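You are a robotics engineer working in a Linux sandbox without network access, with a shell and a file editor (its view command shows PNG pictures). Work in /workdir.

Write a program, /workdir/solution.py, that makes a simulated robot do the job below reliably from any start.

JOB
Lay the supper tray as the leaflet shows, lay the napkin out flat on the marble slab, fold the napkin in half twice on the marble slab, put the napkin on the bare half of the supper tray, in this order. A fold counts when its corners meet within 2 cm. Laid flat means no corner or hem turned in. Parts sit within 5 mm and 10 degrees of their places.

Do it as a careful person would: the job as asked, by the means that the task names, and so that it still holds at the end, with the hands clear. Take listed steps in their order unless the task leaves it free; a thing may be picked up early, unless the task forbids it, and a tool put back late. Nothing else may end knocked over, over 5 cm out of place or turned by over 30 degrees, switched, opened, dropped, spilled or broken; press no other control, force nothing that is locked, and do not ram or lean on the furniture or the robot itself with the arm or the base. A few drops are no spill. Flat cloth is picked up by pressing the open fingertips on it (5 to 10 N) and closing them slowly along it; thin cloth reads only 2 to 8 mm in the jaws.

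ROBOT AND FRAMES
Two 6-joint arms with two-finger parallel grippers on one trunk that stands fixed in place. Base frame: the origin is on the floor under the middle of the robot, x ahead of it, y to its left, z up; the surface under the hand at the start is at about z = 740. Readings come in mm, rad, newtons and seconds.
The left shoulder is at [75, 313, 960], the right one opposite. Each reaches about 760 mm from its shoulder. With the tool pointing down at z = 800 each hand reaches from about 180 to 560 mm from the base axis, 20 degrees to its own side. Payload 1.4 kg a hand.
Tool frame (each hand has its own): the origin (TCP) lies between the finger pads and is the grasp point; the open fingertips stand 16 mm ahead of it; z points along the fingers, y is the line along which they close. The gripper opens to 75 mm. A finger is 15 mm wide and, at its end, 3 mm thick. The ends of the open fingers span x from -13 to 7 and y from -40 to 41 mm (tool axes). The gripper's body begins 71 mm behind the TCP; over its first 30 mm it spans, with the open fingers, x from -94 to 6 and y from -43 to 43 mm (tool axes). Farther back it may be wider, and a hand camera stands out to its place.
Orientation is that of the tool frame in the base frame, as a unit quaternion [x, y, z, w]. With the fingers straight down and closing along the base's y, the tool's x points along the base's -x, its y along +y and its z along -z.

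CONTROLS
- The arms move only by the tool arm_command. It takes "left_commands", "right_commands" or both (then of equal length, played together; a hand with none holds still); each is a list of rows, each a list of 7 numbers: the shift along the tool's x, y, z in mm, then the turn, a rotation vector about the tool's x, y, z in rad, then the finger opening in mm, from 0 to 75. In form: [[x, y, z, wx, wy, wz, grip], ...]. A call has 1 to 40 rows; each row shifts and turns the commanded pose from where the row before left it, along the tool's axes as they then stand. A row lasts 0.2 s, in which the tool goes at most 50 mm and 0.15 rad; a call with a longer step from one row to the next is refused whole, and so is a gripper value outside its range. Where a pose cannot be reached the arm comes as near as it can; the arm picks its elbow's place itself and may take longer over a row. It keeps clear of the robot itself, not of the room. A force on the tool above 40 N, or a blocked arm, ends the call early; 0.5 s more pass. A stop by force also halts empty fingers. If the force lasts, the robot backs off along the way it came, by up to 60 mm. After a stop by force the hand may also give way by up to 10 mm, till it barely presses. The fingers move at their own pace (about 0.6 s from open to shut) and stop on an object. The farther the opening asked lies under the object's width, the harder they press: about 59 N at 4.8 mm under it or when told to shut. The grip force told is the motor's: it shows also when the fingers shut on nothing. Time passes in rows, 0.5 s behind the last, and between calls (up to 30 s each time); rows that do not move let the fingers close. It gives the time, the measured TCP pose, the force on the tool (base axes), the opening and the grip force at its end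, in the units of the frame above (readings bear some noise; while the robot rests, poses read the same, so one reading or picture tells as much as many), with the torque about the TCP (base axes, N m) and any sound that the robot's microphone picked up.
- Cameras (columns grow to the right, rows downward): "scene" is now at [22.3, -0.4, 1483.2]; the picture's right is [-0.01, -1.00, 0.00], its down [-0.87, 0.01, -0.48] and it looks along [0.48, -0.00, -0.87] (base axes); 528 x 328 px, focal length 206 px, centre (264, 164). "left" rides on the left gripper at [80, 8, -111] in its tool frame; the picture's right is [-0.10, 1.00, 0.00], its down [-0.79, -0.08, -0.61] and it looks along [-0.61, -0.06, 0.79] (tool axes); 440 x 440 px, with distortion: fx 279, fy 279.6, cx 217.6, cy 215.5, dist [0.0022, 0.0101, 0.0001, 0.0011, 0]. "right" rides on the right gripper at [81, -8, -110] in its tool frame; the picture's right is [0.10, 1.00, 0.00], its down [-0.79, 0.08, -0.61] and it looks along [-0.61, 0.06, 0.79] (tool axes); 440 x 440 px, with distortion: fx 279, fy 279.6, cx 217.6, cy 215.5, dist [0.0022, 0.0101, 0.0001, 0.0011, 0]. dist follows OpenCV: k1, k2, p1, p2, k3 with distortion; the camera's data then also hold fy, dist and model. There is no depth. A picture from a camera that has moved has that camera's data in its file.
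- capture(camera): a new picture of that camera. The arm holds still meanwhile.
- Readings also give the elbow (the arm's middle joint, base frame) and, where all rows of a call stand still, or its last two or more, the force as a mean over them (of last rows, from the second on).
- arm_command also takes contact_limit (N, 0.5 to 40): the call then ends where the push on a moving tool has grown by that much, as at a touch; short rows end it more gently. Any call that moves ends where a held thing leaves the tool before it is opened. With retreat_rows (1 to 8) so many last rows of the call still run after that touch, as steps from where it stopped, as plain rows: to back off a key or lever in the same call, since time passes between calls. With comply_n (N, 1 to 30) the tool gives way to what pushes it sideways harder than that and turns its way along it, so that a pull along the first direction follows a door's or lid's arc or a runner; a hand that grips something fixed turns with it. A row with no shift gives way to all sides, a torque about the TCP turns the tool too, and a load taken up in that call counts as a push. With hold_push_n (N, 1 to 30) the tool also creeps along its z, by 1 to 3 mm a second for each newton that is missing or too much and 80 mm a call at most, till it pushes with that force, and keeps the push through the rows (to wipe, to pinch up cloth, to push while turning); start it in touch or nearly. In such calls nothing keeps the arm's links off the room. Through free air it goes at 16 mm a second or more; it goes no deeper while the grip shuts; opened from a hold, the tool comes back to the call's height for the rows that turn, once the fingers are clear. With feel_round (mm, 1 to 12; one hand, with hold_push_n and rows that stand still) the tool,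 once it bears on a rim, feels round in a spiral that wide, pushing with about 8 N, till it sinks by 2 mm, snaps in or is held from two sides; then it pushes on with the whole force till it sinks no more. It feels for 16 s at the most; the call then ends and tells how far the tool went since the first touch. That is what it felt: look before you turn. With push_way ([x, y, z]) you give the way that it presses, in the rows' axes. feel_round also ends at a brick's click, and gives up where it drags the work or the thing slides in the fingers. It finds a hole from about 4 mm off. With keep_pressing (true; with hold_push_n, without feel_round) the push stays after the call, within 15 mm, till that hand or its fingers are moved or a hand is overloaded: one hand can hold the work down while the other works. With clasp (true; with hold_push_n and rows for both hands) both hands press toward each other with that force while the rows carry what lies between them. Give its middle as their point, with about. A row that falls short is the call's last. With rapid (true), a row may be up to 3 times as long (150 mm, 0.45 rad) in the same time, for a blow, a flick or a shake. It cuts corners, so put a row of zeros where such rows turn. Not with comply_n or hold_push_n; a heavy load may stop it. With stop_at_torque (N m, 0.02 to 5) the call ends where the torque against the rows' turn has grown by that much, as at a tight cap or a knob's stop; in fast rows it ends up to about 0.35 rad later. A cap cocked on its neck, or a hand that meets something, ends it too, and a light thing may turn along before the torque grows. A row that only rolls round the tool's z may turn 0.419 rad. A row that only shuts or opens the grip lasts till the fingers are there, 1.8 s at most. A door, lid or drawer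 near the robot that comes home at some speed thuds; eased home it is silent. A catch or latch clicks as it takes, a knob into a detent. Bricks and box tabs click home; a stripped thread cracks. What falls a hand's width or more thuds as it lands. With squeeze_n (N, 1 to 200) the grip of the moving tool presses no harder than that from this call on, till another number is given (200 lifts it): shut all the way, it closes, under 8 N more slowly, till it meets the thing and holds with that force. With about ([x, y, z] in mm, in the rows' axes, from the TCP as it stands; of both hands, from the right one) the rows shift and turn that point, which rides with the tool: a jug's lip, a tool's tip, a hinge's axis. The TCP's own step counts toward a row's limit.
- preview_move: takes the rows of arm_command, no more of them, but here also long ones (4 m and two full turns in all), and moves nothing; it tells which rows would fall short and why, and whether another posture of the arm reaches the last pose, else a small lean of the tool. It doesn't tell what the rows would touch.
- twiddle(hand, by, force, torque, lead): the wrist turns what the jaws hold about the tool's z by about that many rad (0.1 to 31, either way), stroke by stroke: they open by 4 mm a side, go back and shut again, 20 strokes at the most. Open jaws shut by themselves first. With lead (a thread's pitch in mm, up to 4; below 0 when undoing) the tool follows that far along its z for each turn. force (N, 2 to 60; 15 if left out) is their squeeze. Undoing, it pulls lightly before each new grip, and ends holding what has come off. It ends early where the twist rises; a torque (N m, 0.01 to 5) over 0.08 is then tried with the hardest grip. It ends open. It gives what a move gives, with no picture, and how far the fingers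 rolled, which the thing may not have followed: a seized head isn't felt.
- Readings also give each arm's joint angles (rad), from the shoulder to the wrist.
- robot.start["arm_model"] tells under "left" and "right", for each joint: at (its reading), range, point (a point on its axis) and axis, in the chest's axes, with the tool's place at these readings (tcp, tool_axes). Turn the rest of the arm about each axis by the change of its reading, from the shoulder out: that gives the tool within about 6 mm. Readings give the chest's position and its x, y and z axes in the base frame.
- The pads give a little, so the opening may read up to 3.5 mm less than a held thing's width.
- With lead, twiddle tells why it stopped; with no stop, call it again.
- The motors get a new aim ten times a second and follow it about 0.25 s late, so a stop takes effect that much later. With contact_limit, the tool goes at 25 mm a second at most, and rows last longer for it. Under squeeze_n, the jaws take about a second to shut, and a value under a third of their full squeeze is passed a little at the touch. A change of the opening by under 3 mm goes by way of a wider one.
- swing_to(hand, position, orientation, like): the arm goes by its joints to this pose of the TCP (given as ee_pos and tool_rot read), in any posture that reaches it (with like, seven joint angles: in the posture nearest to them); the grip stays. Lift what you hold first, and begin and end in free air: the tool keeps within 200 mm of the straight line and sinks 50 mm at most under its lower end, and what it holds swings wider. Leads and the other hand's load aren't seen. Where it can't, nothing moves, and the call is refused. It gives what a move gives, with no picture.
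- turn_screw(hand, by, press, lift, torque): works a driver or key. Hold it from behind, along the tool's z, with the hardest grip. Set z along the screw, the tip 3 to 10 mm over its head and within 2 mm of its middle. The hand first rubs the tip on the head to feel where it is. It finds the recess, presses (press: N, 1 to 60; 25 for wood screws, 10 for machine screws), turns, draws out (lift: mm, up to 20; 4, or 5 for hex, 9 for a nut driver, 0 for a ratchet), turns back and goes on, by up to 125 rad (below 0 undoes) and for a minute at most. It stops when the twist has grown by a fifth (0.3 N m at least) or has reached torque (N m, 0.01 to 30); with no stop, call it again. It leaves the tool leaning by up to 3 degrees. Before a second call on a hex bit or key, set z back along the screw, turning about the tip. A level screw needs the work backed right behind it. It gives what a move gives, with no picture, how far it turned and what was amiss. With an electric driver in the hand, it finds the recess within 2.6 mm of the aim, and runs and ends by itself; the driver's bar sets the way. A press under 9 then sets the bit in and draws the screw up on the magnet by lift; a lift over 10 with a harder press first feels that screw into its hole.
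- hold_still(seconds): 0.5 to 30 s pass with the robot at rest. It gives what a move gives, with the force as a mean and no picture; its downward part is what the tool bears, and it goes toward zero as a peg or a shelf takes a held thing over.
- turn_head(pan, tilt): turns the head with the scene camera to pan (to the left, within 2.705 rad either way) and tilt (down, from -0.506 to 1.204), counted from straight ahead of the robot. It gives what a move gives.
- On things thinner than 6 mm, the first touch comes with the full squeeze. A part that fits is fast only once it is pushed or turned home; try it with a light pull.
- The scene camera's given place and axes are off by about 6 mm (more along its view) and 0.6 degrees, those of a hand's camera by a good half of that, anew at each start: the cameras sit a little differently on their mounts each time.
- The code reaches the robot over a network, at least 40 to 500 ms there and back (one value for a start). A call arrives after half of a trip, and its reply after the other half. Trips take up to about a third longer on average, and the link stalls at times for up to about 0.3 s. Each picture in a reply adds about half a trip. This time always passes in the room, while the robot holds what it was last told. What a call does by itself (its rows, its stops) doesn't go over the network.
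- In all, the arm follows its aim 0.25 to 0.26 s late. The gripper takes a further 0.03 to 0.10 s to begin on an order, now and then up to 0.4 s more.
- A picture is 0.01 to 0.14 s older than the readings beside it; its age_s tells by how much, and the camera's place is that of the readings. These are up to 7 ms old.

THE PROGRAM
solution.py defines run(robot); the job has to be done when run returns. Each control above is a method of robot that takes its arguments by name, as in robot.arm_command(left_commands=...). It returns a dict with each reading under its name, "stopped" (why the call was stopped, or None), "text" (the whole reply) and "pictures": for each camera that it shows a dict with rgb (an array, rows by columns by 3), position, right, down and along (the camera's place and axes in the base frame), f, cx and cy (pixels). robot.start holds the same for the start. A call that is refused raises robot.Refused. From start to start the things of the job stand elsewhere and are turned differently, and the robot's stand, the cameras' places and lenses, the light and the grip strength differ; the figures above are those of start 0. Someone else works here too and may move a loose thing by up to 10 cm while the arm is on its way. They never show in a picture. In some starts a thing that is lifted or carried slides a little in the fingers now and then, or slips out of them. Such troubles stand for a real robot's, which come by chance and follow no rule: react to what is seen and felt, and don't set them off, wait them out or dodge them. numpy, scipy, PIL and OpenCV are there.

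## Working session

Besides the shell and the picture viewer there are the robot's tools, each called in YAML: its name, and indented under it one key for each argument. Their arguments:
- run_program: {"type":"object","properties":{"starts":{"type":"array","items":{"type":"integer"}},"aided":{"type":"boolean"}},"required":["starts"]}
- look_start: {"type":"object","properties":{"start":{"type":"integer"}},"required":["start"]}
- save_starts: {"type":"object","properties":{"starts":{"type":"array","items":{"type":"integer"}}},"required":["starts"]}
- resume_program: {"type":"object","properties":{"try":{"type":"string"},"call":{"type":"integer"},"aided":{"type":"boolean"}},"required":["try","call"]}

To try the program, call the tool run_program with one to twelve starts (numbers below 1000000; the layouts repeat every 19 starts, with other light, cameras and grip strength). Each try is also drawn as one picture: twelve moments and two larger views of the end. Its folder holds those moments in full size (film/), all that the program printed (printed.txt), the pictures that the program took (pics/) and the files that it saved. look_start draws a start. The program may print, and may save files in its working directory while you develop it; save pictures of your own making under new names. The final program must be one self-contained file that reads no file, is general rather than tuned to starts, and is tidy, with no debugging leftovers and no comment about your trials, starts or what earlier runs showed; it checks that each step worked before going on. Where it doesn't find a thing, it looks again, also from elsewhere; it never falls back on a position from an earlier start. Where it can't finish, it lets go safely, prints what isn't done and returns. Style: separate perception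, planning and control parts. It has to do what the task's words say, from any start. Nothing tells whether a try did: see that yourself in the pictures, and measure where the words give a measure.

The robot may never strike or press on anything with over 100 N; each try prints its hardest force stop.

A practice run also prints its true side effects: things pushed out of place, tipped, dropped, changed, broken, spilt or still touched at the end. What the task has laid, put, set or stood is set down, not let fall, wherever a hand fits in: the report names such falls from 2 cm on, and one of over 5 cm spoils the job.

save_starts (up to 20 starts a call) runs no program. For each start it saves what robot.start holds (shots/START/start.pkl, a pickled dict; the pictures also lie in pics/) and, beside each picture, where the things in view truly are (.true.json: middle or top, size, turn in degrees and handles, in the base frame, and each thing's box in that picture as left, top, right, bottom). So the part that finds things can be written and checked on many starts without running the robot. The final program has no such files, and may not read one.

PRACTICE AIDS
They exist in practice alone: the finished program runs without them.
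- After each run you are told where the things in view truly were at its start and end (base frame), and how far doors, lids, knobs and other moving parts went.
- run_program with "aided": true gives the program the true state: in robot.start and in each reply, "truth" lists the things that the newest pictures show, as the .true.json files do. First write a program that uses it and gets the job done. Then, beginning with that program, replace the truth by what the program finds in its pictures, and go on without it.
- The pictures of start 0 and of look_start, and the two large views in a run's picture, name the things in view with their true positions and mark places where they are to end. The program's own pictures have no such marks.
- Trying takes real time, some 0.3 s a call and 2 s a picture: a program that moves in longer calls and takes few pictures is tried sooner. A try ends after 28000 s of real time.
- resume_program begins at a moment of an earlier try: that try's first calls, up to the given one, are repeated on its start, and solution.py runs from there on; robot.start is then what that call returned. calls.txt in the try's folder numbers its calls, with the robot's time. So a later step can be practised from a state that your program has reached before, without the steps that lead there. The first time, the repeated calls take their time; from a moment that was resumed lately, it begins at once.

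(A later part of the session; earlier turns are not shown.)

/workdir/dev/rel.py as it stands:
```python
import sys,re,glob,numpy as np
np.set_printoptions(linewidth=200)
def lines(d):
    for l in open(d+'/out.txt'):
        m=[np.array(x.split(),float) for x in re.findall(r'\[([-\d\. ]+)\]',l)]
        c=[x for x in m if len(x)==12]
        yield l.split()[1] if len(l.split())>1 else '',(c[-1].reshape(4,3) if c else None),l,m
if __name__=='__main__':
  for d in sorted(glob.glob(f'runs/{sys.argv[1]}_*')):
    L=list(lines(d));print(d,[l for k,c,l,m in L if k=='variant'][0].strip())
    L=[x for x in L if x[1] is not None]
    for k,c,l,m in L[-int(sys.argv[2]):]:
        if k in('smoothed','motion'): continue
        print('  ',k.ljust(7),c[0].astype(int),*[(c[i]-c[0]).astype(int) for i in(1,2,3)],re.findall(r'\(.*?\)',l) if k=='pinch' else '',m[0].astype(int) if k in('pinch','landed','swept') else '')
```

```bash
cd /workdir && cat dev/p3_napkin.py dev/p7_hands.py
```

```text
# ======================================================================================
# Perception: the napkin
# ======================================================================================

NAPKIN_SIDE = 288.0
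CHECKS, CHECK_PITCH = 12, 23.3      # whole dark checks along a side, and their spacing


class Napkin:
    """The napkin's outline from above, and its four outermost corners, anticlockwise from the near right one."""

    def __init__(self, views, middle, tray, reach=260):
        grid = Grid(middle - reach, middle + reach)
        points = grid.points(middle[2] + 3)
        red, seen = mosaic(views, points, lambda view: view.redness)
        red = seen * (red - np.median(red[seen & (np.abs(red) < 0.12)]))
        self.tray = tray
        cloth = self.cover(views, red, points, 1)
        outlines = cv2.findContours(cloth, cv2.RETR_EXTERNAL, cv2.CHAIN_APPROX_NONE)[0]
        outline = max(outlines, key=cv2.contourArea, default=None)
        if outline is None or cv2.contourArea(outline) < 5000:
            raise Trouble("the napkin is not in view")
        self.grid, self.area, self.pattern = grid, cv2.contourArea(outline), blur(cloth_shade(red), 1.5)
        self.looks = cloth_looks(red, cloth, 1)
        self.all_seen = cv2.erode(np.uint8(seen), disc(4))[outline[:, 0, 1], outline[:, 0, 0]].mean() > 0.94
        self.outline = at_height(grid.place(outline[:, 0]), TABLE_Z)
        self.hull = at_height(grid.place(cv2.convexHull(outline)[:, 0]), TABLE_Z)
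        self.corners = widest_four(self.hull)
        self.middle = self.corners.mean(0)
        self.weave = Weave(grid, red, self.frame())

    def cover(self, views, red, points, step):
        """1 where the napkin lies, on a grid of that step. The tray is as red as its stripes, but more yellow.

        The laid half of the tray is left out, for the spoon is as red as the checks."""
        yellow, _ = mosaic(views, points, lambda view: view.warmth - view.redness - view.model.white @ [1, -1])
        tray = (self.tray.box().distance(points) < 14) & (yellow > 0.22)
        red = red * (self.tray.box([110, 0, 11], [60, 100, 11]).distance(points) > 0)
        cloth = np.uint8(red > np.where(tray, 0.55, 0.1)) & cv2.dilate(np.uint8(red > 0.6), disc(22 // step))
        return cv2.morphologyEx(cv2.erode(cloth, disc(1 // step)), cv2.MORPH_CLOSE, disc(12 // step))

    def box(self):
        return Box((self.hull.min(0) + self.hull.max(0)) / 2, np.ptp(self.hull, axis=0) / 2 + [-10, -10, 55])

    def edge(self, start, end, low, high):
        """A point and the direction of the outline between low and high mm along the way from start to end."""
        ahead = unit(end - start)
        inward = np.cross(UP, ahead) * np.sign(np.cross(ahead, self.middle - start)[2])
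        along, across = (self.outline - start) @ ahead, (self.outline - start) @ inward
        stops = np.linspace(low, high, 24)
        depth = np.array([across[np.abs(along - stop) < 4].min(initial=99) for stop in stops])
        slope = np.median((depth[12:] - depth[:12]) / (stops[12] - stops[0]))
        return start + np.median(depth - slope * stops) * inward, unit(ahead + slope * inward)

    def frame(self):
        """Where the corners would be if the four sides ran straight on."""
        sides = zip(self.corners, np.roll(self.corners, -1, 0))
        lines = [self.edge(a, b, 0.08 * norm(b - a), 0.92 * norm(b - a)) for a, b in sides]
        return np.array([crossing(*lines[k - 1], *lines[k]) for k in range(4)])

    def hem_point(self, corner, toward, distance):
        """The point of the edge at that distance from a corner, and the way inward there."""
        if self.weave.is_whole():
            return self.weave.hem_point(corner, toward, distance)
        start, end, other = self.corners[[corner, toward, (2 * corner - toward) % 4]]
        point, ahead = self.edge(start, end, max(distance - 25, 4), distance + 35)
        meeting = crossing(point, ahead, *self.edge(start, other, 4, 40))
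        inward = np.cross(UP, ahead) * np.sign(np.cross(end - start, self.middle - start)[2])
        return point + (distance + np.clip((meeting - point) @ ahead, -6, 6)) * ahead, inward

    def counterparts(self, corner, toward, distance):
        """A point of an edge, and the point of the opposite edge on which a fold has to lay it."""
        if self.weave.is_whole():
            return [self.hem_point(*edge, distance)[0] for edge in ((corner, toward), ((2 * corner - toward) % 4, (corner + 2) % 4))]
        point = self.frame()[[corner, toward]].mean(0)
        return [point, 2 * self.frame().mean(0) - point]

    def dents(self):
        """How far the outline stays from each corner of the weave, and from each of its hems."""
        rim = np.array([[self.weave.place(at) for at in row] for row in np.linspace(self.weave.corners, np.roll(self.weave.corners, -1, 0), 13)])
        gaps = norm(rim[:, :, None] - self.outline).min(-1)
        return gaps[0], gaps[2:-2].max(0)

    def sides(self):
        frame = self.frame()
        return norm(np.roll(frame, -1, 0) - frame)

    def is_spread(self):
        return self.weave.is_whole() and self.dents()[1].max() < 14 and self.sides()[0] > 275

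    def evenness(self, corner, *distances):
        """How plainly the checks show on the way in from a corner: about 0.45 where the cloth is smooth."""
        frame = self.frame()
        ways = unit(frame[[(corner + 1) % 4, corner - 1]] - frame[corner])
        patch = Grid([-24, -24], [24, 24]).points(0).reshape(-1, 3)
        shades = sample(self.pattern, self.grid.pixel(frame[corner] + np.outer(distances, unit(ways.sum(0)))[:, None] + patch))
        shades = unit(shades - shades.mean(1, keepdims=True)) / len(patch) ** 0.5
        return np.abs(shades @ np.exp(2j * np.pi * patch @ self.weave.ways.T / CHECK_PITCH ** 2)).min()

    def misshape(self, times):
        """How far the sides are from those of a napkin folded so many times."""
        return np.abs(self.sides() - np.tile([NAPKIN_SIDE / 2, NAPKIN_SIDE / times], 2) - 2).max()

    def is_folded(self, times):
        return self.misshape(times) < 20 and min(self.evenness(corner, 65, 85) for corner in (times, 2)) > 0.2

    def shortfall(self, toward, flat):
        """How far the top layer of four stays inside the outline beside the open corner, that point, and the way inward.

        flat is the weave as it was before the napkin was folded."""
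        hems = flat.corners[1] * [1, -1]
        expected = self.weave.number(self.frame().mean(0)) + [2.95, 2.9]
        number = hems + np.round(expected - hems) + unit(flat.corners[toward] - flat.corners[2])
        point, inward = self.hem_point(2, toward, CHECK_PITCH + 4)
        return (self.weave.place(number) - point) @ inward, point, inward

    def still_lies(self, view, corner):
        """Whether the view shows cloth where that corner lay."""
        patch = self.frame()[corner] + 30 * unit(self.middle - self.frame()[corner])
        red, seen = mosaic([view], Grid(patch - 20, patch + 20, 2).points(), lambda view: view.redness)
        return seen.mean() > 0.3 and (red[seen] > 0.5).mean() > 0.1

    def glimpse(self, view, ahead, spin, shift):
        """Points on and around the cloth that a hand sees ahead of it, moved back by a motion, and their shades."""
        points = self.grid.points(TABLE_Z + 3)[::2, ::2]
        now = points @ spin.T + shift
        red, seen = mosaic([view], now, lambda view: view.redness)
        red = seen * (red - np.median(view.redness[(view.clear > 0) & (np.abs(view.redness) < 0.12)]))
        seen = cv2.erode(np.uint8(seen), disc(3)) & cv2.dilate(np.uint8(self.looks[::2, ::2] > 1), disc(20)) > 0
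        seen &= ((now - view.tool[0] - view.tool[1] @ TIPS) @ ahead > 12) & (norm(now - view.place) < 1.9 * (view.place[2] - TABLE_Z))
        some = slice(None, None, seen.sum() // 600 + 1)
        return points[seen][some], cloth_looks(red, self.cover([view], red, now, 2), 2)[seen][some]

    def misfit(self, places, shades, pivot, tried):
        """How ill the shades fit under each tried motion: a shift in x and y, and a turn about the pivot."""
        fits = []
        for part in np.array_split(tried, 16):
            before = (places - pivot - at_height(part, 0)[:, None]) @ about(UP, part[:, 2]) + pivot
            fits.append(np.abs(sample(self.looks, self.grid.pixel(before)) - shades).mean(1))
        return np.concatenate(fits) + 0.02 * ((tried / [30, 30, 0.1]) ** 2).sum(1)

    def motion(self, views, ahead, spin, shift, reach=11):
        """Renews the turn and shift that the cloth has made, by its checks and its edge, within reach of the known one."""
        glimpses = [self.glimpse(view, ahead, spin, shift) for view in views]
        glimpses = [(places, shades) for places, shades in glimpses if len(places) > 240]
        if not glimpses:
            return spin, shift
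        pivot, best = np.vstack([places for places, _ in glimpses]).mean(0), np.zeros(3)
        for steps, count in (([3.6, 3.6, 0.015 + reach / 3000], int(reach / 3.6)), ([0.6, 0.6, 0.005], 3)):
            tried = best + np.array(combinations(*[np.arange(-n, n + 1) for n in (count, count, 4)])).T * steps
            best = tried[sum(self.misfit(*glimpse, pivot, tried) for glimpse in glimpses).argmin()]
        more = about(UP, best[2])
        return spin @ more, shift + spin @ (pivot + at_height(best, 0) - more @ pivot)


class Weave:
    """The whole dark checks of the top layer, numbered away from the robot and to the left."""

    def __init__(self, grid, red, frame):
        soft = blur(np.minimum(red, 0.7), 3)
        points = at_height(grid.place(np.argwhere((soft == cv2.dilate(soft, disc(7))) & (soft > 0.42))[:, ::-1]), TABLE_Z)
        if not len(points):
            raise Trouble("the napkin's checks are not in view")
        ways = self.ways = CHECK_PITCH * unit([frame[1] + frame[2] - frame[0] - frame[3], frame[2] + frame[3] - frame[0] - frame[1]])
        reached = [norm(points - frame.mean(0)).argmin()]
        numbers = [np.zeros(2)]
        for check, number in zip(reached, numbers):
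            for step in np.vstack([np.eye(2), -np.eye(2)]):
                misses = norm(points - points[check] - step @ ways)
                if misses.min() < 6 and misses.argmin() not in reached:
                    reached.append(misses.argmin())
                    numbers.append(number + step)
        self.points, self.numbers = points[reached], np.array(numbers)
        self.numbers -= [max(range(1 - CHECKS, 1), key=lambda first: ((line >= first) & (line < first + CHECKS)).sum())
                         for line in self.numbers.T]
        self.count = ((self.numbers >= 0) & (self.numbers < CHECKS)).all(1).sum()
        (near, far), (right, left) = [self.hems(grid, soft, axis) for axis in (0, 1)]
        self.corners = np.array([[near, right], [far, right], [far, left], [near, left]])

    def hems(self, grid, soft, axis):
        """The numbers of two opposite hems: one lies half a pitch out, the other runs through a further row of checks."""
        low, high = [sample(soft, grid.pixel([self.place(np.roll([row, along], axis)) for along in range(CHECKS)])).mean()
                     for row in (-0.85, CHECKS - 0.15)]
        return (-0.95, CHECKS - 0.5) if low > high else (-0.5, CHECKS - 0.05)

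    def is_whole(self):
        return self.count > CHECKS * (CHECKS - 1) + 4

    def number(self, point):
        return self.numbers[0] + self.ways @ (point - self.points[0]) / CHECK_PITCH ** 2

    def place(self, number):
        """Where the cloth at these numbers would lie if it ran on flat from the inner checks nearby."""
        offsets = self.numbers - number
        far = norm(offsets) + 9 * ((self.numbers < 1) | (self.numbers > CHECKS - 2)).any(1)
        weights = np.exp(-(far - far.min()) ** 2 / 8)[:, None]
        return np.linalg.lstsq(np.c_[offsets, 1 + 0 * far] * weights, self.points * weights, rcond=None)[0][2]

    def hem_point(self, corner, toward, distance):
        along = unit(self.corners[toward] - self.corners[corner])
        point, further = [self.place(self.corners[corner] + along * (distance / CHECK_PITCH + more)) for more in (0, 3)]
        return point, np.cross(UP, unit(further - point)) * (1 if toward == (corner + 1) % 4 else -1)


def cloth_shade(redness):
    """0 on the marble, 0.4 on the napkin's pink stripes and 1 on its dark checks."""
    return np.interp(redness, [0.03, 0.14, 0.7], [0, 0.4, 1])


def cloth_looks(redness, cover, step):
    """The shade, raised all over the napkin so that its edge counts for more than its checks."""
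    return blur(cover * (1.5 + cloth_shade(redness)), 1.5 / step)


def crossing(first, first_way, second, second_way):
    sine = np.cross(first_way, second_way)[2]
    return first + first_way * np.cross(second - first, second_way)[2] / (sine if abs(sine) > 0.05 else np.inf)


def widest_four(hull):
    """The four points of a convex outline that span the largest area."""
    height = np.cross((hull[None] - hull[:, None])[:, :, None], (hull[None] - hull[:, None])[:, None])[..., 2]
    a, c = np.unravel_index((height.max(2) - height.min(2)).argmax(), height.shape[:2])
    corners = hull[[a, height[a, c].argmin(), c, height[a, c].argmax()]]
    return np.roll(corners, -corners.sum(1).argmin(), 0)


# ======================================================================================
# Control: both arms among the things on the table
# ======================================================================================

class Hands:
    """Both arms; they keep clear of each other and of the solids."""

    LOW_THINGS = Box([400, 0, TABLE_Z], [900, 1500, 40])    # a hand that travels stays above this

    def __init__(self, robot):
        self.robot = robot
        self.both = self.left, self.right = [Arm(robot, "left"), Arm(robot, "right")]
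        self.solids = []

    def other(self, arm):
        return self.right if arm is self.left else self.left

    def obstacles(self, arms):
        return [*self.solids, *[arm_solid(a.model, a.q, a.opening) for a in self.both if a not in arms]]

    def room(self, arm, opening, alone=False):
        solids = [self.LOW_THINGS, *self.obstacles(self.both if alone else [arm])]
        return lambda q: arm_clearance(arm.model, q, opening, solids, arm.load)

    def travel(self, arm, q, grip=None, step=40, make_way=True):
        """Goes to motor angles through free air; the other arm makes way if it must."""
        opening = max(arm.opening, grip or 0)
        for _ in range(3):
            try:
                path = free_path(arm.model, arm.aim, q, self.room(arm, opening), step)
            except Trouble:
                if not make_way:
                    raise
                self.park(self.other(arm))
                path = free_path(arm.model, arm.aim, q, self.room(arm, opening), step)
            if arm.follow(path, grip):
                return arm.learn()
            if arm.stopped:
                break
        raise Trouble("an arm was stopped on its way")

    def polar(self, arm, bearing, radius, z, roll=0, tilt=0):
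        """Motor angles for a pose given from the arm's own base, in degrees."""
        bearing, roll, tilt = np.radians([bearing, roll, tilt])
        q, _ = arm.model.solve(at_height(arm.model.kin.base + radius * way(bearing), z), tool_axes(bearing + roll, tilt))
        return np.clip(q, arm.model.kin.low, arm.model.kin.high)

    def park(self, arm):
        q = self.polar(arm, 45 if arm is self.left else -20, 280, 975)
        if np.abs(q - arm.aim).max() > 0.02:
            self.travel(arm, q, make_way=False)

    def withdraw(self):
        """Opens both hands and takes them away from the work."""
        for arm in self.both:
            with suppress(Trouble, self.robot.Refused):
                arm.set_grip([min(arm.opening + 20, 75)] * 3)
                self.park(arm)

    def look_at(self, arm, points, distance, grip=None, most=3):
        """Pictures that together show the points."""
        unseen, views = np.ones(len(points), bool), []
        opening = arm.opening if grip is None else grip
        example = View(self.robot.start["pictures"][arm.side], arm.model, arm.q, opening)
        while unseen.any() and len(views) < most:
            q, sees = plan_view(example, arm.aim, points, unseen, distance, self.room(arm, opening, alone=True))
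            if not len(q) or not sees[0, unseen].any():
                break
            self.travel(arm, q[0], grip)
            views.append(arm.look())
            unseen &= ~sees[0]
        if not views:
            raise Trouble("a place can't be looked at")
        return views

    def nearer_first(self, point):
        return sorted(self.both, key=lambda arm: norm((point - arm.model.kin.base)[:2]))

    def look_over(self, low, high):
        """Pictures of the table within these bounds, each part by the nearer arm."""
        points, views = Grid(low, high, 50).points().reshape(-1, 3), []
        for arm, side in zip(self.both, (points[:, 1] >= 0, points[:, 1] < 0)):
            if side.any():
                self.park(self.other(arm))
                views += self.look_at(arm, points[side], 380, 0, 7)
        return views

    def look_closely(self, point, screens):
        """Two pictures of a point from different sides."""
        views = []
        for arm in self.nearer_first(point):
            self.park(self.other(arm))
            while len(views) < 2:
                q = plan_close_view(arm.model, arm.aim, point, views, screens, self.room(arm, 75))
                if not len(q):
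                    break
                self.travel(arm, q[0], 75)
                views.append(arm.look())
            if views:
                return views
        raise Trouble("a place can't be looked at")

    @staticmethod
    def move_straight(arm, pose, step):
        if not arm.follow(straight_path(arm.model, arm.aim, [pose], step)):
            raise Trouble("a hand was stopped")

    def shift(self, arms, offset, step):
        if not drive({arm: arm.line(offset, step) for arm in arms}):
            raise Trouble("a hand was stopped")

    def carry(self, arms, stations, step, grips=None):
        """Takes the fingertips through stations: a point and wanted axes for each hand."""
        paths = plan_carry([a.model for a in arms], [a.aim for a in arms], stations, self.obstacles(arms), step)
        if not drive(dict(zip(arms, paths)), grips):
            raise Trouble("the napkin slipped, or a hand was stopped")

    def glide(self, arms, offsets, step, grips=None):
        self.carry(arms, [[(arm.tips() + offset, arm.axes()) for arm in arms] for offset in offsets], step, grips)

    def plan_touches(self, arms, wishes, track, weight=3.0):
        return plan_touches([arm.model for arm in arms], wishes, track, self.obstacles(self.both), weight)

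    def rub(self, arms, plan, force):
        """Presses the fingertips down and takes them along a planned track; tells whether they got to its end."""
        stops, openings = plan
        grips = np.linspace(openings[0], openings[-1], int((np.ptp(openings) or 40) / 4) + 2)
        self.travel(arms[0], stops[0][0], grips[0])
        if len(arms) == 2:
            try:
                self.travel(arms[1], stops[1][0], grips[0], make_way=False)
            except Trouble:
                self.travel(arms[1], stops[1][0], grips[0])
                self.travel(arms[0], stops[0][0], grips[0], make_way=False)
        if not drive({arm: np.linspace(q[0], q[1], 4)[1:] for arm, q in zip(arms, stops)}):
            raise Trouble("a hand was stopped")
        commands = {}
        for arm, q in zip(arms, stops):
            arm.settle(1.5, 2)
            down = arm.leading(np.linspace(q[1], q[2], 4)[1:])[:-2]
            along = arm.pressing(resample(q[2:], np.abs(openings - openings[0]) + np.arange(len(openings)) / 99, len(grips)), force)
            commands[arm] = down + [(down[-1] + along[0]) / 2] + along[:1] * 2 + along + along[-1:] * 3 + [q[-1]]
        return drive(commands, np.r_[[grips[0]] * 6, grips], lead=False)

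    def pinch(self, arms, plan, force=8.0):
        """Gives where the fingertips hold the cloth, and their axes."""
        if not self.rub(arms, plan, force):
            raise Trouble("a hand was stopped")
        self.shift(arms, 12 * UP, 6)
        if not all(arm.holds() for arm in arms):
            raise Trouble("the fingers closed on nothing")
        return at_height([arm.tips() for arm in arms], TABLE_Z), [arm.axes() for arm in arms]

    def let_go(self, arms, ahead, height=9.0, length=40.0, pull=0.0):
        """Pulls on, opens and sweeps the held hem forward with the hind finger, so that it falls flat."""
        held = [(at_height(arm.tips(), TABLE_Z + height + 13 * abs(arm.axes()[2, 1])), arm.axes()) for arm in arms]
        for distances, grips in (([15], [0] * int(pull / 4) + [7, 14, 20, 26]), ([26, length], 26)):
            for arm in arms:
                arm.settle(2.5, 2)
            self.carry(arms, [[(point + (pull + d) * ahead, axes) for point, axes in held] for d in distances], 4, grips)
        self.glide(arms, [25 * UP, 60 * UP - 25 * ahead], 12)

    def let_slip(self, arms, ahead):
        """Opens while the hind finger stays where it is, and rises so that the held hem is tipped forward."""
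        plog('landed', tp(arms), round(arms[0].axes()[2, 1], 2))  #D
        lean = abs(arms[0].axes()[2, 1])
        self.glide(arms, [18 * ahead + 15 * lean * UP], 3, [6, 12, 18, 24, 30])
        plog('opened')  #D
        clear = 20 * lean ** 3 * ahead
        self.glide(arms, [clear + 4 * ahead + 14 * (1 - lean ** 3) * UP, clear + 16 * ahead + 30 * UP, clear + 55 * UP], 8)
        plog('risen')  #D

    def smooth(self, arms, wishes, track=STROKE, force=5.0):
        """One fingertip pins the cloth while the other strokes away from it and lays over what stands up."""
        self.rub(arms, self.plan_touches(arms, [(*wish, None) for wish in wishes], track, 6), force)
        self.glide(arms, [20 * UP, 55 * UP - 20 * wishes[0][1]], 12, max(track[-1, 3], 11))
```

```bash
cd /workdir && head -40 runs/050_start420/out.txt | cut -c1-220; echo ......; grep -n -A60 "found shaker" runs/050_start430/out.txt | cut -c1-220 | head -50
```

```text
37 variant 6
46 found cup 0.63 err [-1.6  5.  -0.7] tilt 89/90
46 PLAN cup left 75.0 False [299.3  28.6 775.5] [ 0.7 -0.7  0. ] [-0.4 -0.  -0.9]
48 hover 0.51 err [-8.6 11.1  0.8] tilt 90/90
49 TROUBLE the cup has been moved [None, None]
57 found cup 0.64 err [-2.   4.2 -0.9] tilt 89/90
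57 PLAN cup left 75.0 False [299.7  28.8 775.5] [0.7 0.7 0. ] [-0.3 -0.  -1. ]
59 hover 0.51 err [-8.7 10.3  0.5] tilt 90/90
60 TROUBLE the cup has been moved [None, None]
68 found cup 0.65 err [-1.8  4.5 -1.2] tilt 89/90
68 PLAN cup left 75.0 False [299.8  28.1 775.5] [ 0.7 -0.7  0. ] [-0.3 -0.  -1. ]
70 hover 0.5 err [-8.7 11.5  0.5] tilt 90/90
71 TROUBLE the cup has been moved [None, None]
79 found cup 0.65 err [-2.2  4.3 -0.7] tilt 89/90
79 PLAN cup left 75.0 False [299.5  29.7 775.5] [ 0.7 -0.7  0. ] [-0.3 -0.  -1. ]
81 hover 0.53 err [-9.4 11.4  0.4] tilt 90/90
82 TROUBLE the cup has been moved [None, None]
90 found cup 0.67 err [-2.6  4.6 -0.4] tilt 89/90
90 PLAN cup left 75.0 False [299.3  30.3 775.5] [ 0.7 -0.7  0. ] [-0.3 -0.  -1. ]
92 hover 0.48 err [-7.3 12.   0.9] tilt 90/90
93 TROUBLE the cup has been moved [None, None]
101 found cup 0.64 err [-2.   5.1 -0.5] tilt 89/90
101 PLAN cup left 75.0 False [299.5  29.5 775.5] [ 0.7 -0.7  0. ] [-0.4 -0.  -0.9]
103 hover 0.53 err [-9.3 11.   0.7] tilt 90/90
104 TROUBLE the cup has been moved [None, None]
112 found cup 0.65 err [-2.   4.2 -0.7] tilt 89/90
112 PLAN cup left 75.0 False [299.7  26.8 775.5] [0.7 0.7 0. ] [-0.3 -0.  -1. ]
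114 hover 0.51 err [-8.1 10.7  0.6] tilt 90/90
115 TROUBLE the cup has been moved [None, None]
123 found cup 0.64 err [-2.4  5.  -0.4] tilt 89/90
123 PLAN cup left 75.0 False [299.5  30.4 775.5] [ 0.7 -0.7  0. ] [-0.4 -0.  -0.9]
125 hover 0.51 err [-8.4 10.7  0.8] tilt 90/90
126 TROUBLE the cup has been moved [None, None]
134 found cup 0.65 err [-2.8  4.  -0.9] tilt 89/90
134 PLAN cup left 75.0 False [297.2  27.9 775.5] [0.7 0.7 0. ] [-0.3 -0.  -1. ]
136 hover 0.49 err [-8.2 10.8  0.5] tilt 90/90
137 TROUBLE the cup has been moved [None, None]
Traceback (most recent call last):
  File "solution.py", line 2537, in run
    try: _run(w)
......
30:118 found shaker 0.44 err [ 1.3  3.  -1.9] tilt 89/89
31-118 PLAN shaker left 52.6 False [303.6 -75.  763.3] [ 0.7 -0.7  0. ] [-0.1 -0.  -1. ]
32-120 hover 0.29 err [ 2.2  2.8 -0.7] tilt 90/89
33-125 shut 28.6 [-1.9  0.  -0.8]
34-127 held  err [ 2.6  2.3 -1.2] tilt 90/89 [-1.   0.2 11.7] -57.0
35-129 held SLID err [ 2.8  4.1 -2.6] tilt 91/89 [-1.9  0.  14.1] -57.0
36-131 held  err [ 2.3  3.8 -2.8] tilt 90/88 [-1.8  0.1 14.1] -57.0
37:139 found shaker 0.31 err [ 2.7  4.1 -3.7] tilt 90/89
38-139 PLAN shaker right 52.6 True [ 475.9 -167.8  776.4] [0. 0. 1.] [ 0.5 -0.  -0.9]
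39-141 hover 0.34 err [ 0.9  6.9 -3.9] tilt 90/89
40-146 shut 29.4 [ 1.1 -0.3  0.3]
41-148 held  err [ 0.6  6.3 -4.7] tilt 90/89 [ 6.2 -0.3 15.5] -50.0
42-150 seat SLID seen [-0.2 -1.2 68.3] true [-7.1 -3.9 71. ] q 0.42 [ 5.9 -0.1 15.1] -49.0
43-152 seat  seen [-2.9 -0.6 27.1] true [-9.1 -2.9 28. ] q 0.39 [ 5.9 -0.1 14.9] -49.0
44-154 seat  seen [0.6 1.4 8.9] true [-8.1 -1.9 11. ] q 0.26 [ 5.9 -0.  14.9] -49.0
45-159 seat  seen [13.9  7.6  3.9] true [-3.1 -2.9  8. ] q 0.21 [ 6.1 -0.  14.7] -49.0
46-159 down seen [13.9  7.6  3.9] true [-3.1 -2.9  8. ]
47:165 found shaker 0.36 err [ 3.2  5.3 -5.6] tilt 90/86
48-165 TROUBLE the shaker can't be taken where it is [None, None]
49:173 found shaker 0.39 err [ 3.3  9.5 -9.6] tilt 86/86
50-173 TROUBLE the shaker can't be taken where it is [None, None]
51:181 found shaker 0.4 err [ 1.2  6.2 -0.8] tilt 88/86
52-181 TROUBLE the shaker can't be taken where it is [None, None]
53:189 found shaker 0.49 err [-0.  10.4 -3.2] tilt 88/86
54-189 TROUBLE the shaker can't be taken where it is [None, None]
55:197 found shaker 0.42 err [ 0.3  7.8 -0.4] tilt 89/86
56-197 TROUBLE the shaker can't be taken where it is [None, None]
57:205 found shaker 0.4 err [ 0.1  8.8 -0. ] tilt 89/86
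58-205 TROUBLE the shaker can't be taken where it is [None, None]
59:213 found shaker 0.4 err [ 3.2  8.6 -7.2] tilt 85/86
60-213 TROUBLE the shaker can't be taken where it is [None, None]
61-220 END cup [ 0.7 -0.2 -0.5] 0 145.0
62-220 END bottle [-0.2  0.4  0. ] 0 28.0
63-220 END shaker [11.9 29.1 -5. ] 86 -46.0
64-220 END spoon [-186.9  553.5    2. ] 0 -75.0
```

```bash
cd /workdir && cat dev/t_f1.py && python3 dev/t_f1.py 050 && cat dev/st.py
```

```text
import sys,glob,re,numpy as np
sys.path.insert(0,'/workdir/dev')
from rel import lines
f=lambda v:''.join(f'{x:4.0f}' for x in v)
R=[]
for n in sys.argv[1:]:
  for d in sorted(glob.glob(f'/workdir/runs/{n}_*')):
    I=None;e={}
    for k,c,l,m in lines(d):
        if c is not None: C=c
        if k=='STAGE' and 'flat' in l and I is None: I=np.argsort(np.arctan2(*(C-C.mean(0))[:,1::-1].T)%(2*np.pi));e['flat']=C[I];continue
        if I is None: continue
        c=C[I]
        if k=='LOOK' and 'landed' not in e: e['flat']=c
        if k=='pinch': e['p']=[[float(v) for v in x.split(',')] for x in re.findall(r'\((.*?)\)',l)]
        if k in('pinch','watch','landed'): e[k]=c,[x for x in m if len(x)==6][0].reshape(2,3)
        if k in('opened','risen','smoothed'): e[k]=c
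        if k=='STAGE' and 'fold1' in l: e['end']=c;break
    if 'end' not in e or 'landed' not in e: continue
    for h,(a,b) in enumerate(((1,0),(2,3))):
        s=np.array([1,1-2*h,1]);g=lambda k:(e[k][0][a]-e[k][1][h])*s
        R.append((h,(e['end'][a]-e['end'][b])[0],f"{d[14:17]}{d[23:]} {'LR'[h]} {f(np.array(e['p'][h])*[10,1,1])} z{e['flat'][a][2]:3.0f}|{f(((e['flat'][a]-e['pinch'][1][h])*s)[:2])}|{f(g('pinch'))}|{f(g('watch'))}|{f(g('landed'))}|{f([(e['landed'][1][h]-e['landed'][0][b])[0],e['landed'][1][h][2]])}|"+'|'.join(f(e[k][a]-e[k][b]) for k in('opened','risen','end') if k in e)))
print('           op yaw tilt     |flat-tip| pinch      | watch2     | landed     |tip-far z| opened | risen | end')
for r in sorted(R): print(r[2])
           op yaw tilt     |flat-tip| pinch      | watch2     | landed     |tip-far z| opened | risen | end
050436 L   18  92  -5 z 16|  -9  13|   0   9  20|   0   7  19|   1   6  20| -21  18|   1 -26  25| -63  -4  11| -56   2   5
050418 L   17  92  -4 z 15| -12  14|  -4  13  16|  -5  13  14|  -5  13  15| -23  17|  -8   7   0|  -8   7   0| -12   6   0
050432 L   14  91   0 z 16|  -9  10|   2   9  16|   3   9  14|   4   6  15| -25  19|  -1  13   0|  -1  13   0|  -4  11   0
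050419 L   17  90   0 z 13| -19  19|   1  14  21|   0  12  20|   0  12  19| -29  18|   1   4   2|   1   4   2|  -2   4   1
050421 L   16  95   0 z 17|  -9  18|  -1  13  19|   0  13  17|  -1  11  18| -22  16|  -1   6   1|  -1   6   1|  -1   5   0
050434 L   18  82  -4 z 16| -14  17|   3  18  14|  -1  16  13|   0  17  14| -18  17|   2   5   4|   2   5   4|   0   3   1
050423 L   18  87   0 z 15| -24  27|  -4  21  18|  -4  21  18|  -5  21  18| -17  17|   2  -3   0|   2  -3  -1|   1  -3   0
050424 L   17  86  -4 z 16| -10   7|   7   6  14|   4   5  13|   2   1  15| -44  16|  -6  -6  19|   5   2   1|   4  -2  -1
050433 L   20  91   0 z 15|  -4  18|   3  16  16|   2  15  15|   1  14  16| -18  16|   9  -4  20|   9  -4  20|  12   8   0
050418 R   17  93  15 z  1| -16  20|  -9  31  10|  -4  32   9| -14  21   7| -22  19|   2  -2   5|   2  -2   5|  -1   2   2
050419 R   17  89  19 z  4| -12  29|  -7  32  11|   0  34   9|  10  32   9| -19  20|   2 -12   7|   2 -12   7|  -1  -4   7
050434 R   18  92  14 z  2| -23  22| -10  24   0| -13  17  -1| -15  18  -1| -26  17|   2  -2   6|   2  -2   6|   4  -3   4
050421 R   18  91  40 z  6| -17  24|   1  18  13|   3  18  12|   2  18  12| -29  18|   0   0   8|   0   0   8|   5   2   2
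050423 R   22  91  19 z 17| -22   8|  -1  11  17|  -3  11  16|  -3  11  18| -27  18|   2  13  22|   5  11  13|  15   6   1
050432 R   19  91  24 z 13| -22  26|   3  28   1|   4  27   1|   3  28   0| -24  20|  -1  -1  14|  -1  -1  14|  18  -1  10
050424 R   17  90  25 z  5| -17  29|   5  25   1|   6  24   0|   5  25  -2| -26  19|   3   1  14|   5   2  15|  20  -2   9
050433 R   16  90  25 z  1| -17  26|  -9  17   3|   2  17  14|   2  17  14| -48  17| -16   9   0| -16   9   0|  23  11  -6
050436 R   18  92  24 z  1| -15  28|  -9  21   1|  -8  22  -3|  -8  23  -3| -29  19| -33   1  -7| -33   1  -7|  25  22  24
import sys,re,glob,numpy as np;sys.path.insert(0,'/workdir/dev')
from rel import lines
f=lambda v:'('+','.join(str(int(x)) for x in v)+')'
R=[]
for d in glob.glob(f'runs/{sys.argv[1]}_*'):
    L=list(lines(d));v=([int(l.split()[-1]) for k,c,l,m in L if k=='variant']+[0])[0];o=f'v{v} {d[14:]}:';flat=False
    for k,c,l,m in L:
        if c is not None: C=c
        if k=='LOOK' and not flat: o+=' '+l.split()[-2]
        if k=='TROUBLE': o+=' !'+l.split('TROUBLE')[1].strip()[:28]
        if k=='pinch' and flat: o+=' p'+'/'.join(re.findall(r'\((.*?),',l))
        if k=='STAGE':
            s=l.split()[2]
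            if s=='flat':
                flat=True;m_=C.mean(0);a=np.arctan2(*(C-m_)[:,1::-1].T)%(2*np.pi);I=np.argsort(a);o+=' z'+f(C[I,2])+'\n    '
                continue
            c=C[I]
            if s=='fold1': o+=f' F1 {f(c[1]-c[0])}{f(c[2]-c[3])}'
            else: o+=f' {s} '+''.join(f(c[i,:2]-c[0,:2]) for i in(1,2,3))+f'={np.linalg.norm(c[:,None]-c,axis=2).max():.0f}'
    R.append((v,o))
for v,o in sorted(R): print(o)
```

```bash
cd /workdir && cat dev/p2_things.py
```

```text
# ======================================================================================
# Perception: rigid things
# ======================================================================================
# A shape is a list of parts. edges(eye) of a part gives the points of its outline as seen from
# there, the way out of the outline at each, and the colour inside.

def across_sight(points, tangents, outward, eye):
    normals = unit(np.cross(tangents, points - eye))
    return normals * np.sign((normals * outward).sum(-1, keepdims=True))


class Block:
    def __init__(self, colour, half, middle=(0, 0, 0), rounding=0.0, step=12.0):
        rows = []
        for along, first, second in (np.roll(np.eye(3), k, 0) for k in range(3)):
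            count = int(2 * along @ half / step)
            for a, b, share in zip(*combinations([-1, 1], [-1, 1], (2 * np.arange(count) + 1 - count) / max(count, 1))):
                rows.append([a * first + b * second + share * along, along, a * first, b * second])
        corners, self.tangents, self.first, self.second = np.moveaxis(rows, 1, 0)
        self.colour, self.rounding, self.points = colour, rounding, corners * (np.array(half) - rounding) + middle

    def edges(self, eye):
        rays = eye - self.points
        rim = (rays * self.first).sum(1) * (rays * self.second).sum(1) < 0
        normals = across_sight(self.points, self.tangents, self.first + self.second, eye)[rim]
        return self.points[rim] + self.rounding * normals, normals, np.full(rim.sum(), self.colour)


class Oval:
    """The edge of a flat patch; with side = -1, of a hole in it."""

    def __init__(self, colour, middle, semiaxes, side=1):
        circle = way(np.arange(48) * np.pi / 24)
        self.outward, self.tangents = side * circle[:, :2] @ semiaxes, np.cross(UP, circle)[:, :2] @ semiaxes
        self.colour, self.points = colour, middle + side * self.outward

    def edges(self, eye):
        return self.points, across_sight(self.points, self.tangents, self.outward, eye), np.full(48, self.colour)


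class Lathe:
    """A turned body around its middle. Its profile has rows of radius, height and the colour from there on."""

    def __init__(self, *profile):
        self.knots = np.array([row[:2] for row in profile], float)
        self.knots[:, 1] -= self.knots[:, 1].max() / 2
        self.colours = np.array([row[2] for row in profile[:-1]])
        self.runs = np.diff(self.knots, axis=0)
        self.normals = unit(self.runs[:, ::-1] * [1, -1])
        section = cv2.fillPoly(np.zeros((400, 400), np.uint8), [np.int32(np.round(4 * self.knots + [0, 200]))], 1)
        self.core = cv2.erode(section, disc(3))

    def edges(self, eye):
        def revolve(flat, angles):
            return flat[..., :1] * way(angles) + flat[..., 1:] * UP

        found = []
        for knot, run, normal, colour in zip(self.knots, self.runs, self.normals, self.colours):
            count = int(norm(run) / 2.5)
            cosine = (normal @ knot - normal[1] * eye[2]) / (normal[0] * norm(eye[:2]) + 1e-9)
            if count and normal[0] > 0 and abs(cosine) < 1:
                shares, angles = combinations((np.arange(count) + 0.5) / count, heading(eye) + np.arccos(cosine) * np.r_[-1, 1])
                found.append((revolve(knot + np.outer(shares, run), angles), revolve(normal, angles), np.full(2 * count, colour)))
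        for k in range(1, len(self.runs)):
            angles = np.arange(0, 2 * np.pi, 2.5 / self.knots[k, 0])
            points, (below, above) = revolve(self.knots[k], angles), self.normals[k - 1:k + 1]
            first, second = [((eye - points) * revolve(normal, angles)).sum(1) > 0 for normal in (below, above)]
            rim = (first != second) & (below @ self.runs[k] < 0)
            keep = rim | (first & second & (self.colours[k - 1] != self.colours[k]))
            outward = revolve(np.where(rim[:, None], below + above, self.runs[k]), angles)
            normals = across_sight(points, way(angles + np.pi / 2), outward, eye)
            found.append((points[keep], normals[keep], self.colours[k - first[keep]]))
        points, normals, colours = [np.concatenate(part) for part in zip(*found)]
        ahead = points + unit(eye - points) * np.geomspace(1.5, 80, 40)[:, None, None]
        seen = ~sample(self.core, np.stack([4 * norm(ahead[..., :2]), 4 * ahead[..., 2] + 200], -1)).any(0)
        return points[seen], normals[seen], colours[seen]


def edge_evidence(shape, pose, view, offsets, screens):
    """For each point of the outline: its shift in pixels per shift and turn of the pose, and how much the
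    picture looks like its edge at each of the offsets."""
    place, axes = pose
    points, normals, colours = [np.concatenate(p) for p in zip(*[part.edges((view.place - place) @ axes) for part in shape])]
    levers, normals = points @ axes.T, normals @ axes.T
    rays = view.place - place - levers
    seen = sample(view.clear, view.project(place + levers)) > 0
    for screen in screens:
        seen &= screen.distance(place + levers + unit(rays) * np.arange(0, 120, 5)[:, None, None]).min(0) > 1.5
    levers, normals, colours, pixel = levers[seen], normals[seen], colours[seen], norm(rays[seen])[:, None] / view.matrix[0, 0]
    if not seen.any():
        return np.zeros((0, 6)), np.zeros((0, len(offsets)))
    lines = view.project(place + levers[:, None] + (pixel * normals)[:, None] * offsets[:, None])
    rgb = sample(np.float32(view.rgb), lines)
    slope = norm(ndimage.gaussian_filter1d(rgb, 1.6, 1, order=1))
    contrast = slope / (ndimage.uniform_filter1d(norm(rgb), 13, 1) + 40)
    sharp = (slope / (ndimage.maximum_filter1d(slope, 9, 1) + 1e-6)) ** 6
    colour = np.zeros(slope.shape)
    for name in set(colours):
        colour[colours == name] = sample(view.shows[name], lines[colours == name])
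    colour = np.pad(ndimage.uniform_filter1d(colour, 5, 1), ((0, 0), (6, 6)), "edge")
    inside, outside = colour[:, :-12], colour[:, 12:]
    clear = ndimage.minimum_filter1d(sample(view.clear, lines), 7, 1)
    evidence = clear * sharp * contrast ** 2 / (contrast ** 2 + 0.015 ** 2) * (0.1 + 0.9 * inside) * (1 - 0.5 * outside)
    return np.c_[normals, np.cross(levers, normals)] / pixel, evidence


def fit_shape(shape, guess, views, spread, frame=np.eye(3), screens=(), widths=(9, 4, 2, 1.2)):
    """The pose near a guess whose outline fits the pictures, and how well (0 to 1).

    spread tells how far the guess may be off along and about the axes of the frame."""
    (place, axes), both = guess, np.kron(np.eye(2), frame)
    prior = both @ np.diag(1 / np.square(spread)) @ both.T
    for width in widths:
        offsets = np.arange(-int(2.5 * width) - 5, int(2.5 * width) + 5.1, 0.5)
        jac, evidence = [np.concatenate(p) for p in zip(*[edge_evidence(shape, (place, axes), v, offsets, screens) for v in views])]
        if len(jac) < 15:
            return guess, 0.0
        gone, step = np.r_[place - guess[0], turn_vector(axes @ guess[1].T)], np.zeros(6)
        for sigma in width * np.geomspace(1, 0.55, 8):
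            near = evidence * np.exp(-0.5 * ((offsets - (jac @ step)[:, None]) / sigma) ** 2)
            weight = 0.3 / (near.sum(1) + 0.8) / max(sigma, 0.8) ** 2
            step = np.linalg.solve(jac.T * (weight * near.sum(1)) @ jac + prior, jac.T @ (weight * (near @ offsets)) - prior @ gone)
        place, axes = place + step[:3], turn(step[3:]) @ axes
    near = evidence * np.exp(-0.5 * ((offsets - (jac @ step)[:, None]) / 1.5) ** 2)
    return (place, axes), near.max(1).sum() / (len(near) + 40)


def lying(yaw):
    return about(UP, yaw) @ about([0, 1, 0], np.pi / 2)


def between_fingers(held):
    """What the closing fingers make of an item's pose in the tool's axes."""
    axis = held[1][:, 2]
    return held[0] * [1, 0, 1], turn(np.cross(axis, unit(axis * [1, 0, 1]))) @ held[1]


class Item:
    """A thing for the tray. Its own z runs from its foot to its top, or along the spoon's handle to the bowl.

    marks are rows of height, radius and colour by which it is spotted, the most telling one first.
    grips are the heights at which it may be held, seat is its middle's place in the tray's axes, weight is in N."""

    def __init__(self, name, shape, marks, radius, ends, grips, seat, weight):
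        self.name, self.shape, self.marks, self.radius, self.ends, self.grips = name, shape, marks, radius, ends, grips
        self.seat, self.weight, self.stands = np.array(seat, float), weight, isinstance(shape[0], Lathe)
        self.pose = None

    def solid(self, pose=None):
        place, axes = pose or self.pose
        return Cylinder(place + self.ends[0] * axes[:, 2], axes[:, 2], self.ends[1] - self.ends[0], self.radius)

    def vote(self, views, places, ways):
        """How well the colours in each view suit the item at each of the places, and whether the view shows it."""
        votes, seen = [], []
        for view in views:
            aside, score, clear = unit(np.cross(ways, places - view.place)), 0, 0
            for height, radius, colour in self.marks:
                pixels = view.project(places + height * ways + aside * np.r_[0.6, -0.6, 1.3 + 4 / radius, -1.3 - 4 / radius][:, None, None] * radius)
                found, free = sample(view.shows[colour], pixels), sample(view.clear, pixels)[:2].min(0)
                score = score + free * (0.4 * found[:2].mean(0) if colour == "white" else found[:2].mean(0) - found[2:].mean(0))
                clear = clear + free / len(self.marks)
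            rays = view.place - places
            votes.append(score / len(self.marks))
            seen.append(clear * (rays[:, 2] > 0.3 * norm(rays)))
        return np.array(votes) * (np.array(seen) > 0), np.array(seen)

    def search(self, views, low, high, screens=()):
        """The best fitting pose at rest within these bounds, and how well it fits."""
        grid, (key_height, key_radius, key) = Grid(low, high, 4.0), self.marks[0]
        rests = [(self.radius + lift, lying(np.radians(np.arange(0, 360, 20 if self.stands else 6))))
                 for lift in ([4] if self.stands else [3, 19])] + [(4 - self.ends[0], np.eye(3)[None])] * self.stands
        results = [(None, 0.0)]
        for height, turns in rests:
            points = grid.points(TABLE_Z + height + key_height * turns[0, 2, 2]).reshape(-1, 3)
            pixels = [view.project(points) for view in views]
            share = sum(sample(v.shows[key] * v.clear, p) for v, p in zip(views, pixels))
            share = blur((share / (0.5 + sum(sample(v.clear, p) for v, p in zip(views, pixels)))).reshape(grid.shape), key_radius / 8)
            spots, turned = combinations(np.argsort(blur(share, key_radius / 2) - share, axis=None)[:400], range(len(turns)))
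            ways = turns[turned, :, 2]
            places = points[spots] - key_height * ways
            votes, seen = self.vote(views, places, ways)
            merit = votes.sum(0) / (seen.sum(0) + 0.7)
            for _ in range(2 if len(turns) == 1 else 4):
                best = merit.argmax()
                merit[(norm(places - places[best]) < 25) & (ways @ ways[best] > 0.7)] = -1
                order = np.argsort([-share / norm(view.place - places[best]) for view, share in zip(views, seen[:, best])])
                chosen = [views[k] for k in order[:4] if seen[k, best] > 0.5]
                if chosen:
                    results.append(self.fit_at_rest((places[best], turns[turned[best]]), chosen, screens))
        if self.pose and len(views) <= 4:
            results.append(self.fit_at_rest(self.pose, views, screens))
        pose, quality = max(results, key=lambda result: result[1])
        if pose and not self.stands:    # the bowl alone tells which way the spoon points
            both = pose, (pose[0], pose[1] * [1, -1, -1])
            pose = max(both, key=lambda way_round: fit_shape(self.shape[1:], way_round, views, [2] * 3 + [0.02] * 3, screens=screens)[1])
        return pose, quality

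    def fit_at_rest(self, guess, views, screens=(), freedom=1.0):
        """With little freedom, the guess's height and tilt are kept."""
        upright = guess[1][2, 2] > 0.7
        spread = [10, 10, 5 * freedom] + ([0.12 * freedom ** 2] * 2 + [1e-3] if upright else [1e-3, 0.06 * freedom, 0.3])
        return fit_shape(self.shape, guess, views, spread, about(UP, heading(guess[1][:, 2])), screens)

    def fit_in_hand(self, held, view, screens):
        """Its pose, given the one that it had in the tool's axes, and whether it has plainly slid from that."""
        guess, frame = compose(view.tool, held), about(UP, heading(view.tool[1][:, 1]) - np.pi / 2)
        kept, quality = fit_shape(self.shape, guess, [view], [1, 0.5, 0.3, 0.005, 0.006, 0.005], frame, screens, (6, 3, 1.2))
        pose, better = fit_shape(self.shape, guess, [view], [2, 0.5, 6, 0.01, 0.2, 0.01], frame, screens, (18, 10, 5, 2.5, 1.2))
        return (pose, True) if better > max(1.15 * quality + 0.03, 0.2) else (kept, False)

    def settled(self, pose, views, levels, screens):
        """Its pose at rest on one of the levels, unless the pictures plainly show it leaning or raised."""
        pose, quality = self.fit_at_rest(pose, views, screens)
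        square = [self.fit_at_rest(self.resting(pose, level), views, screens, 0.1) for level in levels]
        return max([(pose, 0.85 * quality), *square], key=lambda result: result[1])[0]

    def resting(self, pose, level):
        """The nearest pose in which it rests squarely on that level."""
        if pose[1][2, 2] > 0.7:
            return at_height(pose[0], level - self.ends[0]), np.eye(3)
        return at_height(pose[0], level + (self.radius if self.stands else 5)), lying(heading(pose[1][:, 2]))


TRAY_FLOOR, RING_HEIGHT = 8.0, 8.0


def make_items():
    """The things in the leaflet's order."""
    cup = Lathe((0, 0, "blue"), (21.5, 0, "blue"), (22.8, 2, "blue"), (23.8, 11, "blue"), (27, 19, "blue"), (27.8, 51.5, "blue"),
                (26.6, 54.6, "blue"), (24.7, 54.6, "blue"), (24.7, 49, "white"), (0, 49))
    bottle = Lathe((0, 0, "glossy"), (17.5, 0, "glossy"), (18.7, 3, "glossy"), (18.7, 48, "glossy"), (10.2, 64, "glossy"),
                   (11.2, 71.5, "gold"), (10.8, 80, "gold"), (0, 80))
    shaker = Lathe((0, 0, "brown"), (15, 0, "brown"), (15, 44, "glossy"), (15.3, 54, "glossy"), (8, 58, "glossy"), (0, 58))
    spoon = [Block("red", [5, 6, 46], rounding=2.5, step=3), Oval("glossy", [0, 0, 82], [[0, 14.5, 0], [0, 0, 21]])]
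    return [Item("cup", [cup], [(5, 27, "blue"), (-15, 24, "blue")], 27.5, (-27.5, 27.5), [12, 3], [122.3, 65.2, 35.5], 2),
            Item("bottle", [bottle], [(36, 11, "gold"), (0, 19, "white"), (-25, 19, "white")], 19, (-40, 40), [0, -9],
                 [127.2, -8.4, 48], 1),
            Item("shaker", [shaker], [(-7, 15, "brown"), (-22, 15, "brown"), (22, 15, "white")], 15.3, (-29, 29), [7, -1],
                 [127.1, -73.1, 37], 0.5),
            Item("spoon", spoon, [(h, 6, "red") for h in (0, -40, -20, 20, 40)] + [(82, 14, "white")], 6, (-46, 103), [4, -6],
                 [64.3, -20, 23], 0.2)]


def find_plate(views, colour, half, low, high, z, yaws, lean=0.0):
    """The box of a flat, oblong thing whose middle lies within these bounds, and how well it fits."""
    places, turns = Grid(low, high, 14.0).points(z).reshape(-1, 3), about(UP, np.radians(yaws)) @ about([0, 1, 0], lean)
    rim = way(np.arange(24) * np.pi / 12)
    rim = rim / np.abs(rim).max(1, keepdims=True) * (np.add(half, [[-14], [14]]))[:, None]
    points = np.float32(places[:, None, None, None] + rim @ np.swapaxes(turns, 1, 2)[:, None])
    found, seen = 0.0, 0.5
    for view in views:
        pixels = view.project(points)
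        found, seen = found + sample((view.shows[colour] - 0.4) * view.clear, pixels), seen + sample(view.clear, pixels)
    merit = (found / seen).sum(-1) @ [1, -1]
    results = []
    for _ in range(4):
        place, turned = np.unravel_index(merit.argmax(), merit.shape)
        merit[norm(places - places[place]) < 40] = -np.inf
        results.append(fit_shape([Block(colour, half)], (places[place], turns[turned]), views, [15, 15, 0.01, 1e-4, 1e-4, 0.1]))
    (middle, axes), quality = max(results, key=lambda result: result[1])
    return Box(middle, half, axes), quality


class Tray:
    """The tray's pose is that of the middle of its underside."""

    def __init__(self, box, items):
        self.pose = at_height(box.middle, TABLE_Z), box.axes
        self.shape = [Oval("pale", at_height(item.seat, TRAY_FLOOR + RING_HEIGHT), (radius + 2 * side) * np.eye(3)[:2], side)
                      for item, radius in zip(items, (28.5, 23.5, 19.5)) for side in (-1, 1)]
        self.shape += [Block("pale", [2.2, 4, 3], items[-1].seat + [x, y, -2.7], step=2) for x in (-10, 10) for y in (-32, 32)]

    def refit(self, views, screens):
        """Renews the pose by the rings and rests; tells whether they are there."""
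        pose, quality = fit_shape(self.shape, (at_height(self.pose[0], TABLE_Z), self.pose[1]), views,
                                  [8, 8, 1, 1e-4, 1e-4, 0.02], screens=screens, widths=(12, 6, 2.5, 1.2))
        self.pose = pose if quality > 0.2 else self.pose
        self.quality = quality  #D
        return quality > 0.2

    def point(self, own):
        return self.pose[0] + self.pose[1] @ own

    def seat(self, item):
        return compose(self.pose, (item.seat, np.eye(3) if item.stands else lying(np.pi / 2)))

    def box(self, own=(0, 0, 11), half=(170, 115, 11)):
        return Box(self.point(own), half, self.pose[1])

    def solids(self):
        rims = [self.box([166 * side, 0, 11], [4, 115, 11]) for side in (-1, 1)]
        rims += [self.box([0, 111 * side, 11], [170, 4, 11]) for side in (-1, 1)]
        rests = [self.box([64, y, 12], [12, 4, 12]) for y in (12, -52)]
        return rims + rests + [self.box([0, 0, 0], [170, 115, 5]), self.box([37, 0, 8], [3, 110, 8]),
                               self.box([125, 0, 8], [28, 95, 6])]


class Table:
    """Where the tray, the slab, the serving board, the leaflet and the wall are."""

    def __init__(self, views):
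        def find(name, *search, **more):
            box, quality = find_plate(views, *search, **more)
            if quality < 0.15:
                raise Trouble(f"the {name} is not in view")
            return box

        self.tray = find("tray", "tray", [170, 115, 11], [260, -330], [540, 130], TABLE_Z + 11, range(-10, 11, 5))
        beside = self.tray.middle
        self.slab = find("slab", "white", [200, 200, 0], beside + [-90, 290, 0], beside + [120, 450, 0], TABLE_Z, [-5, 0, 5])
        beside = self.slab.middle
        self.board = find("board", "pale", [135, 80, 5], beside + [-130, 180, 0], beside + [80, 440, 0], TABLE_Z + 5,
                          range(-30, 31, 5))
        self.leaflet = find("leaflet", "white", [148.5, 210, 1], beside + [240, -200, 0], beside + [420, 160, 0],
                            TABLE_Z + 133, range(-25, 26, 5), lean=-1.1)
        points = Grid(beside + [-50, 330, 0], beside + [280, 900, 0], 5).points()
        wood, seen = mosaic(views, points, lambda view: view.shows["wood"])
        self.wall = Box(points[0, np.cumsum(((wood - 0.4) * seen).sum(0)).argmax()] + [0, 185, 0], [2000, 200, 2000])
        self.unknown = Box(self.tray.middle - [0, 830, 0], [600, 500, 160])     # other things stand beyond the tray

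    def solids(self):
        return [self.leaflet, self.wall, self.unknown, Box(self.board.middle - 3 * UP, self.board.half, self.board.axes)]
```

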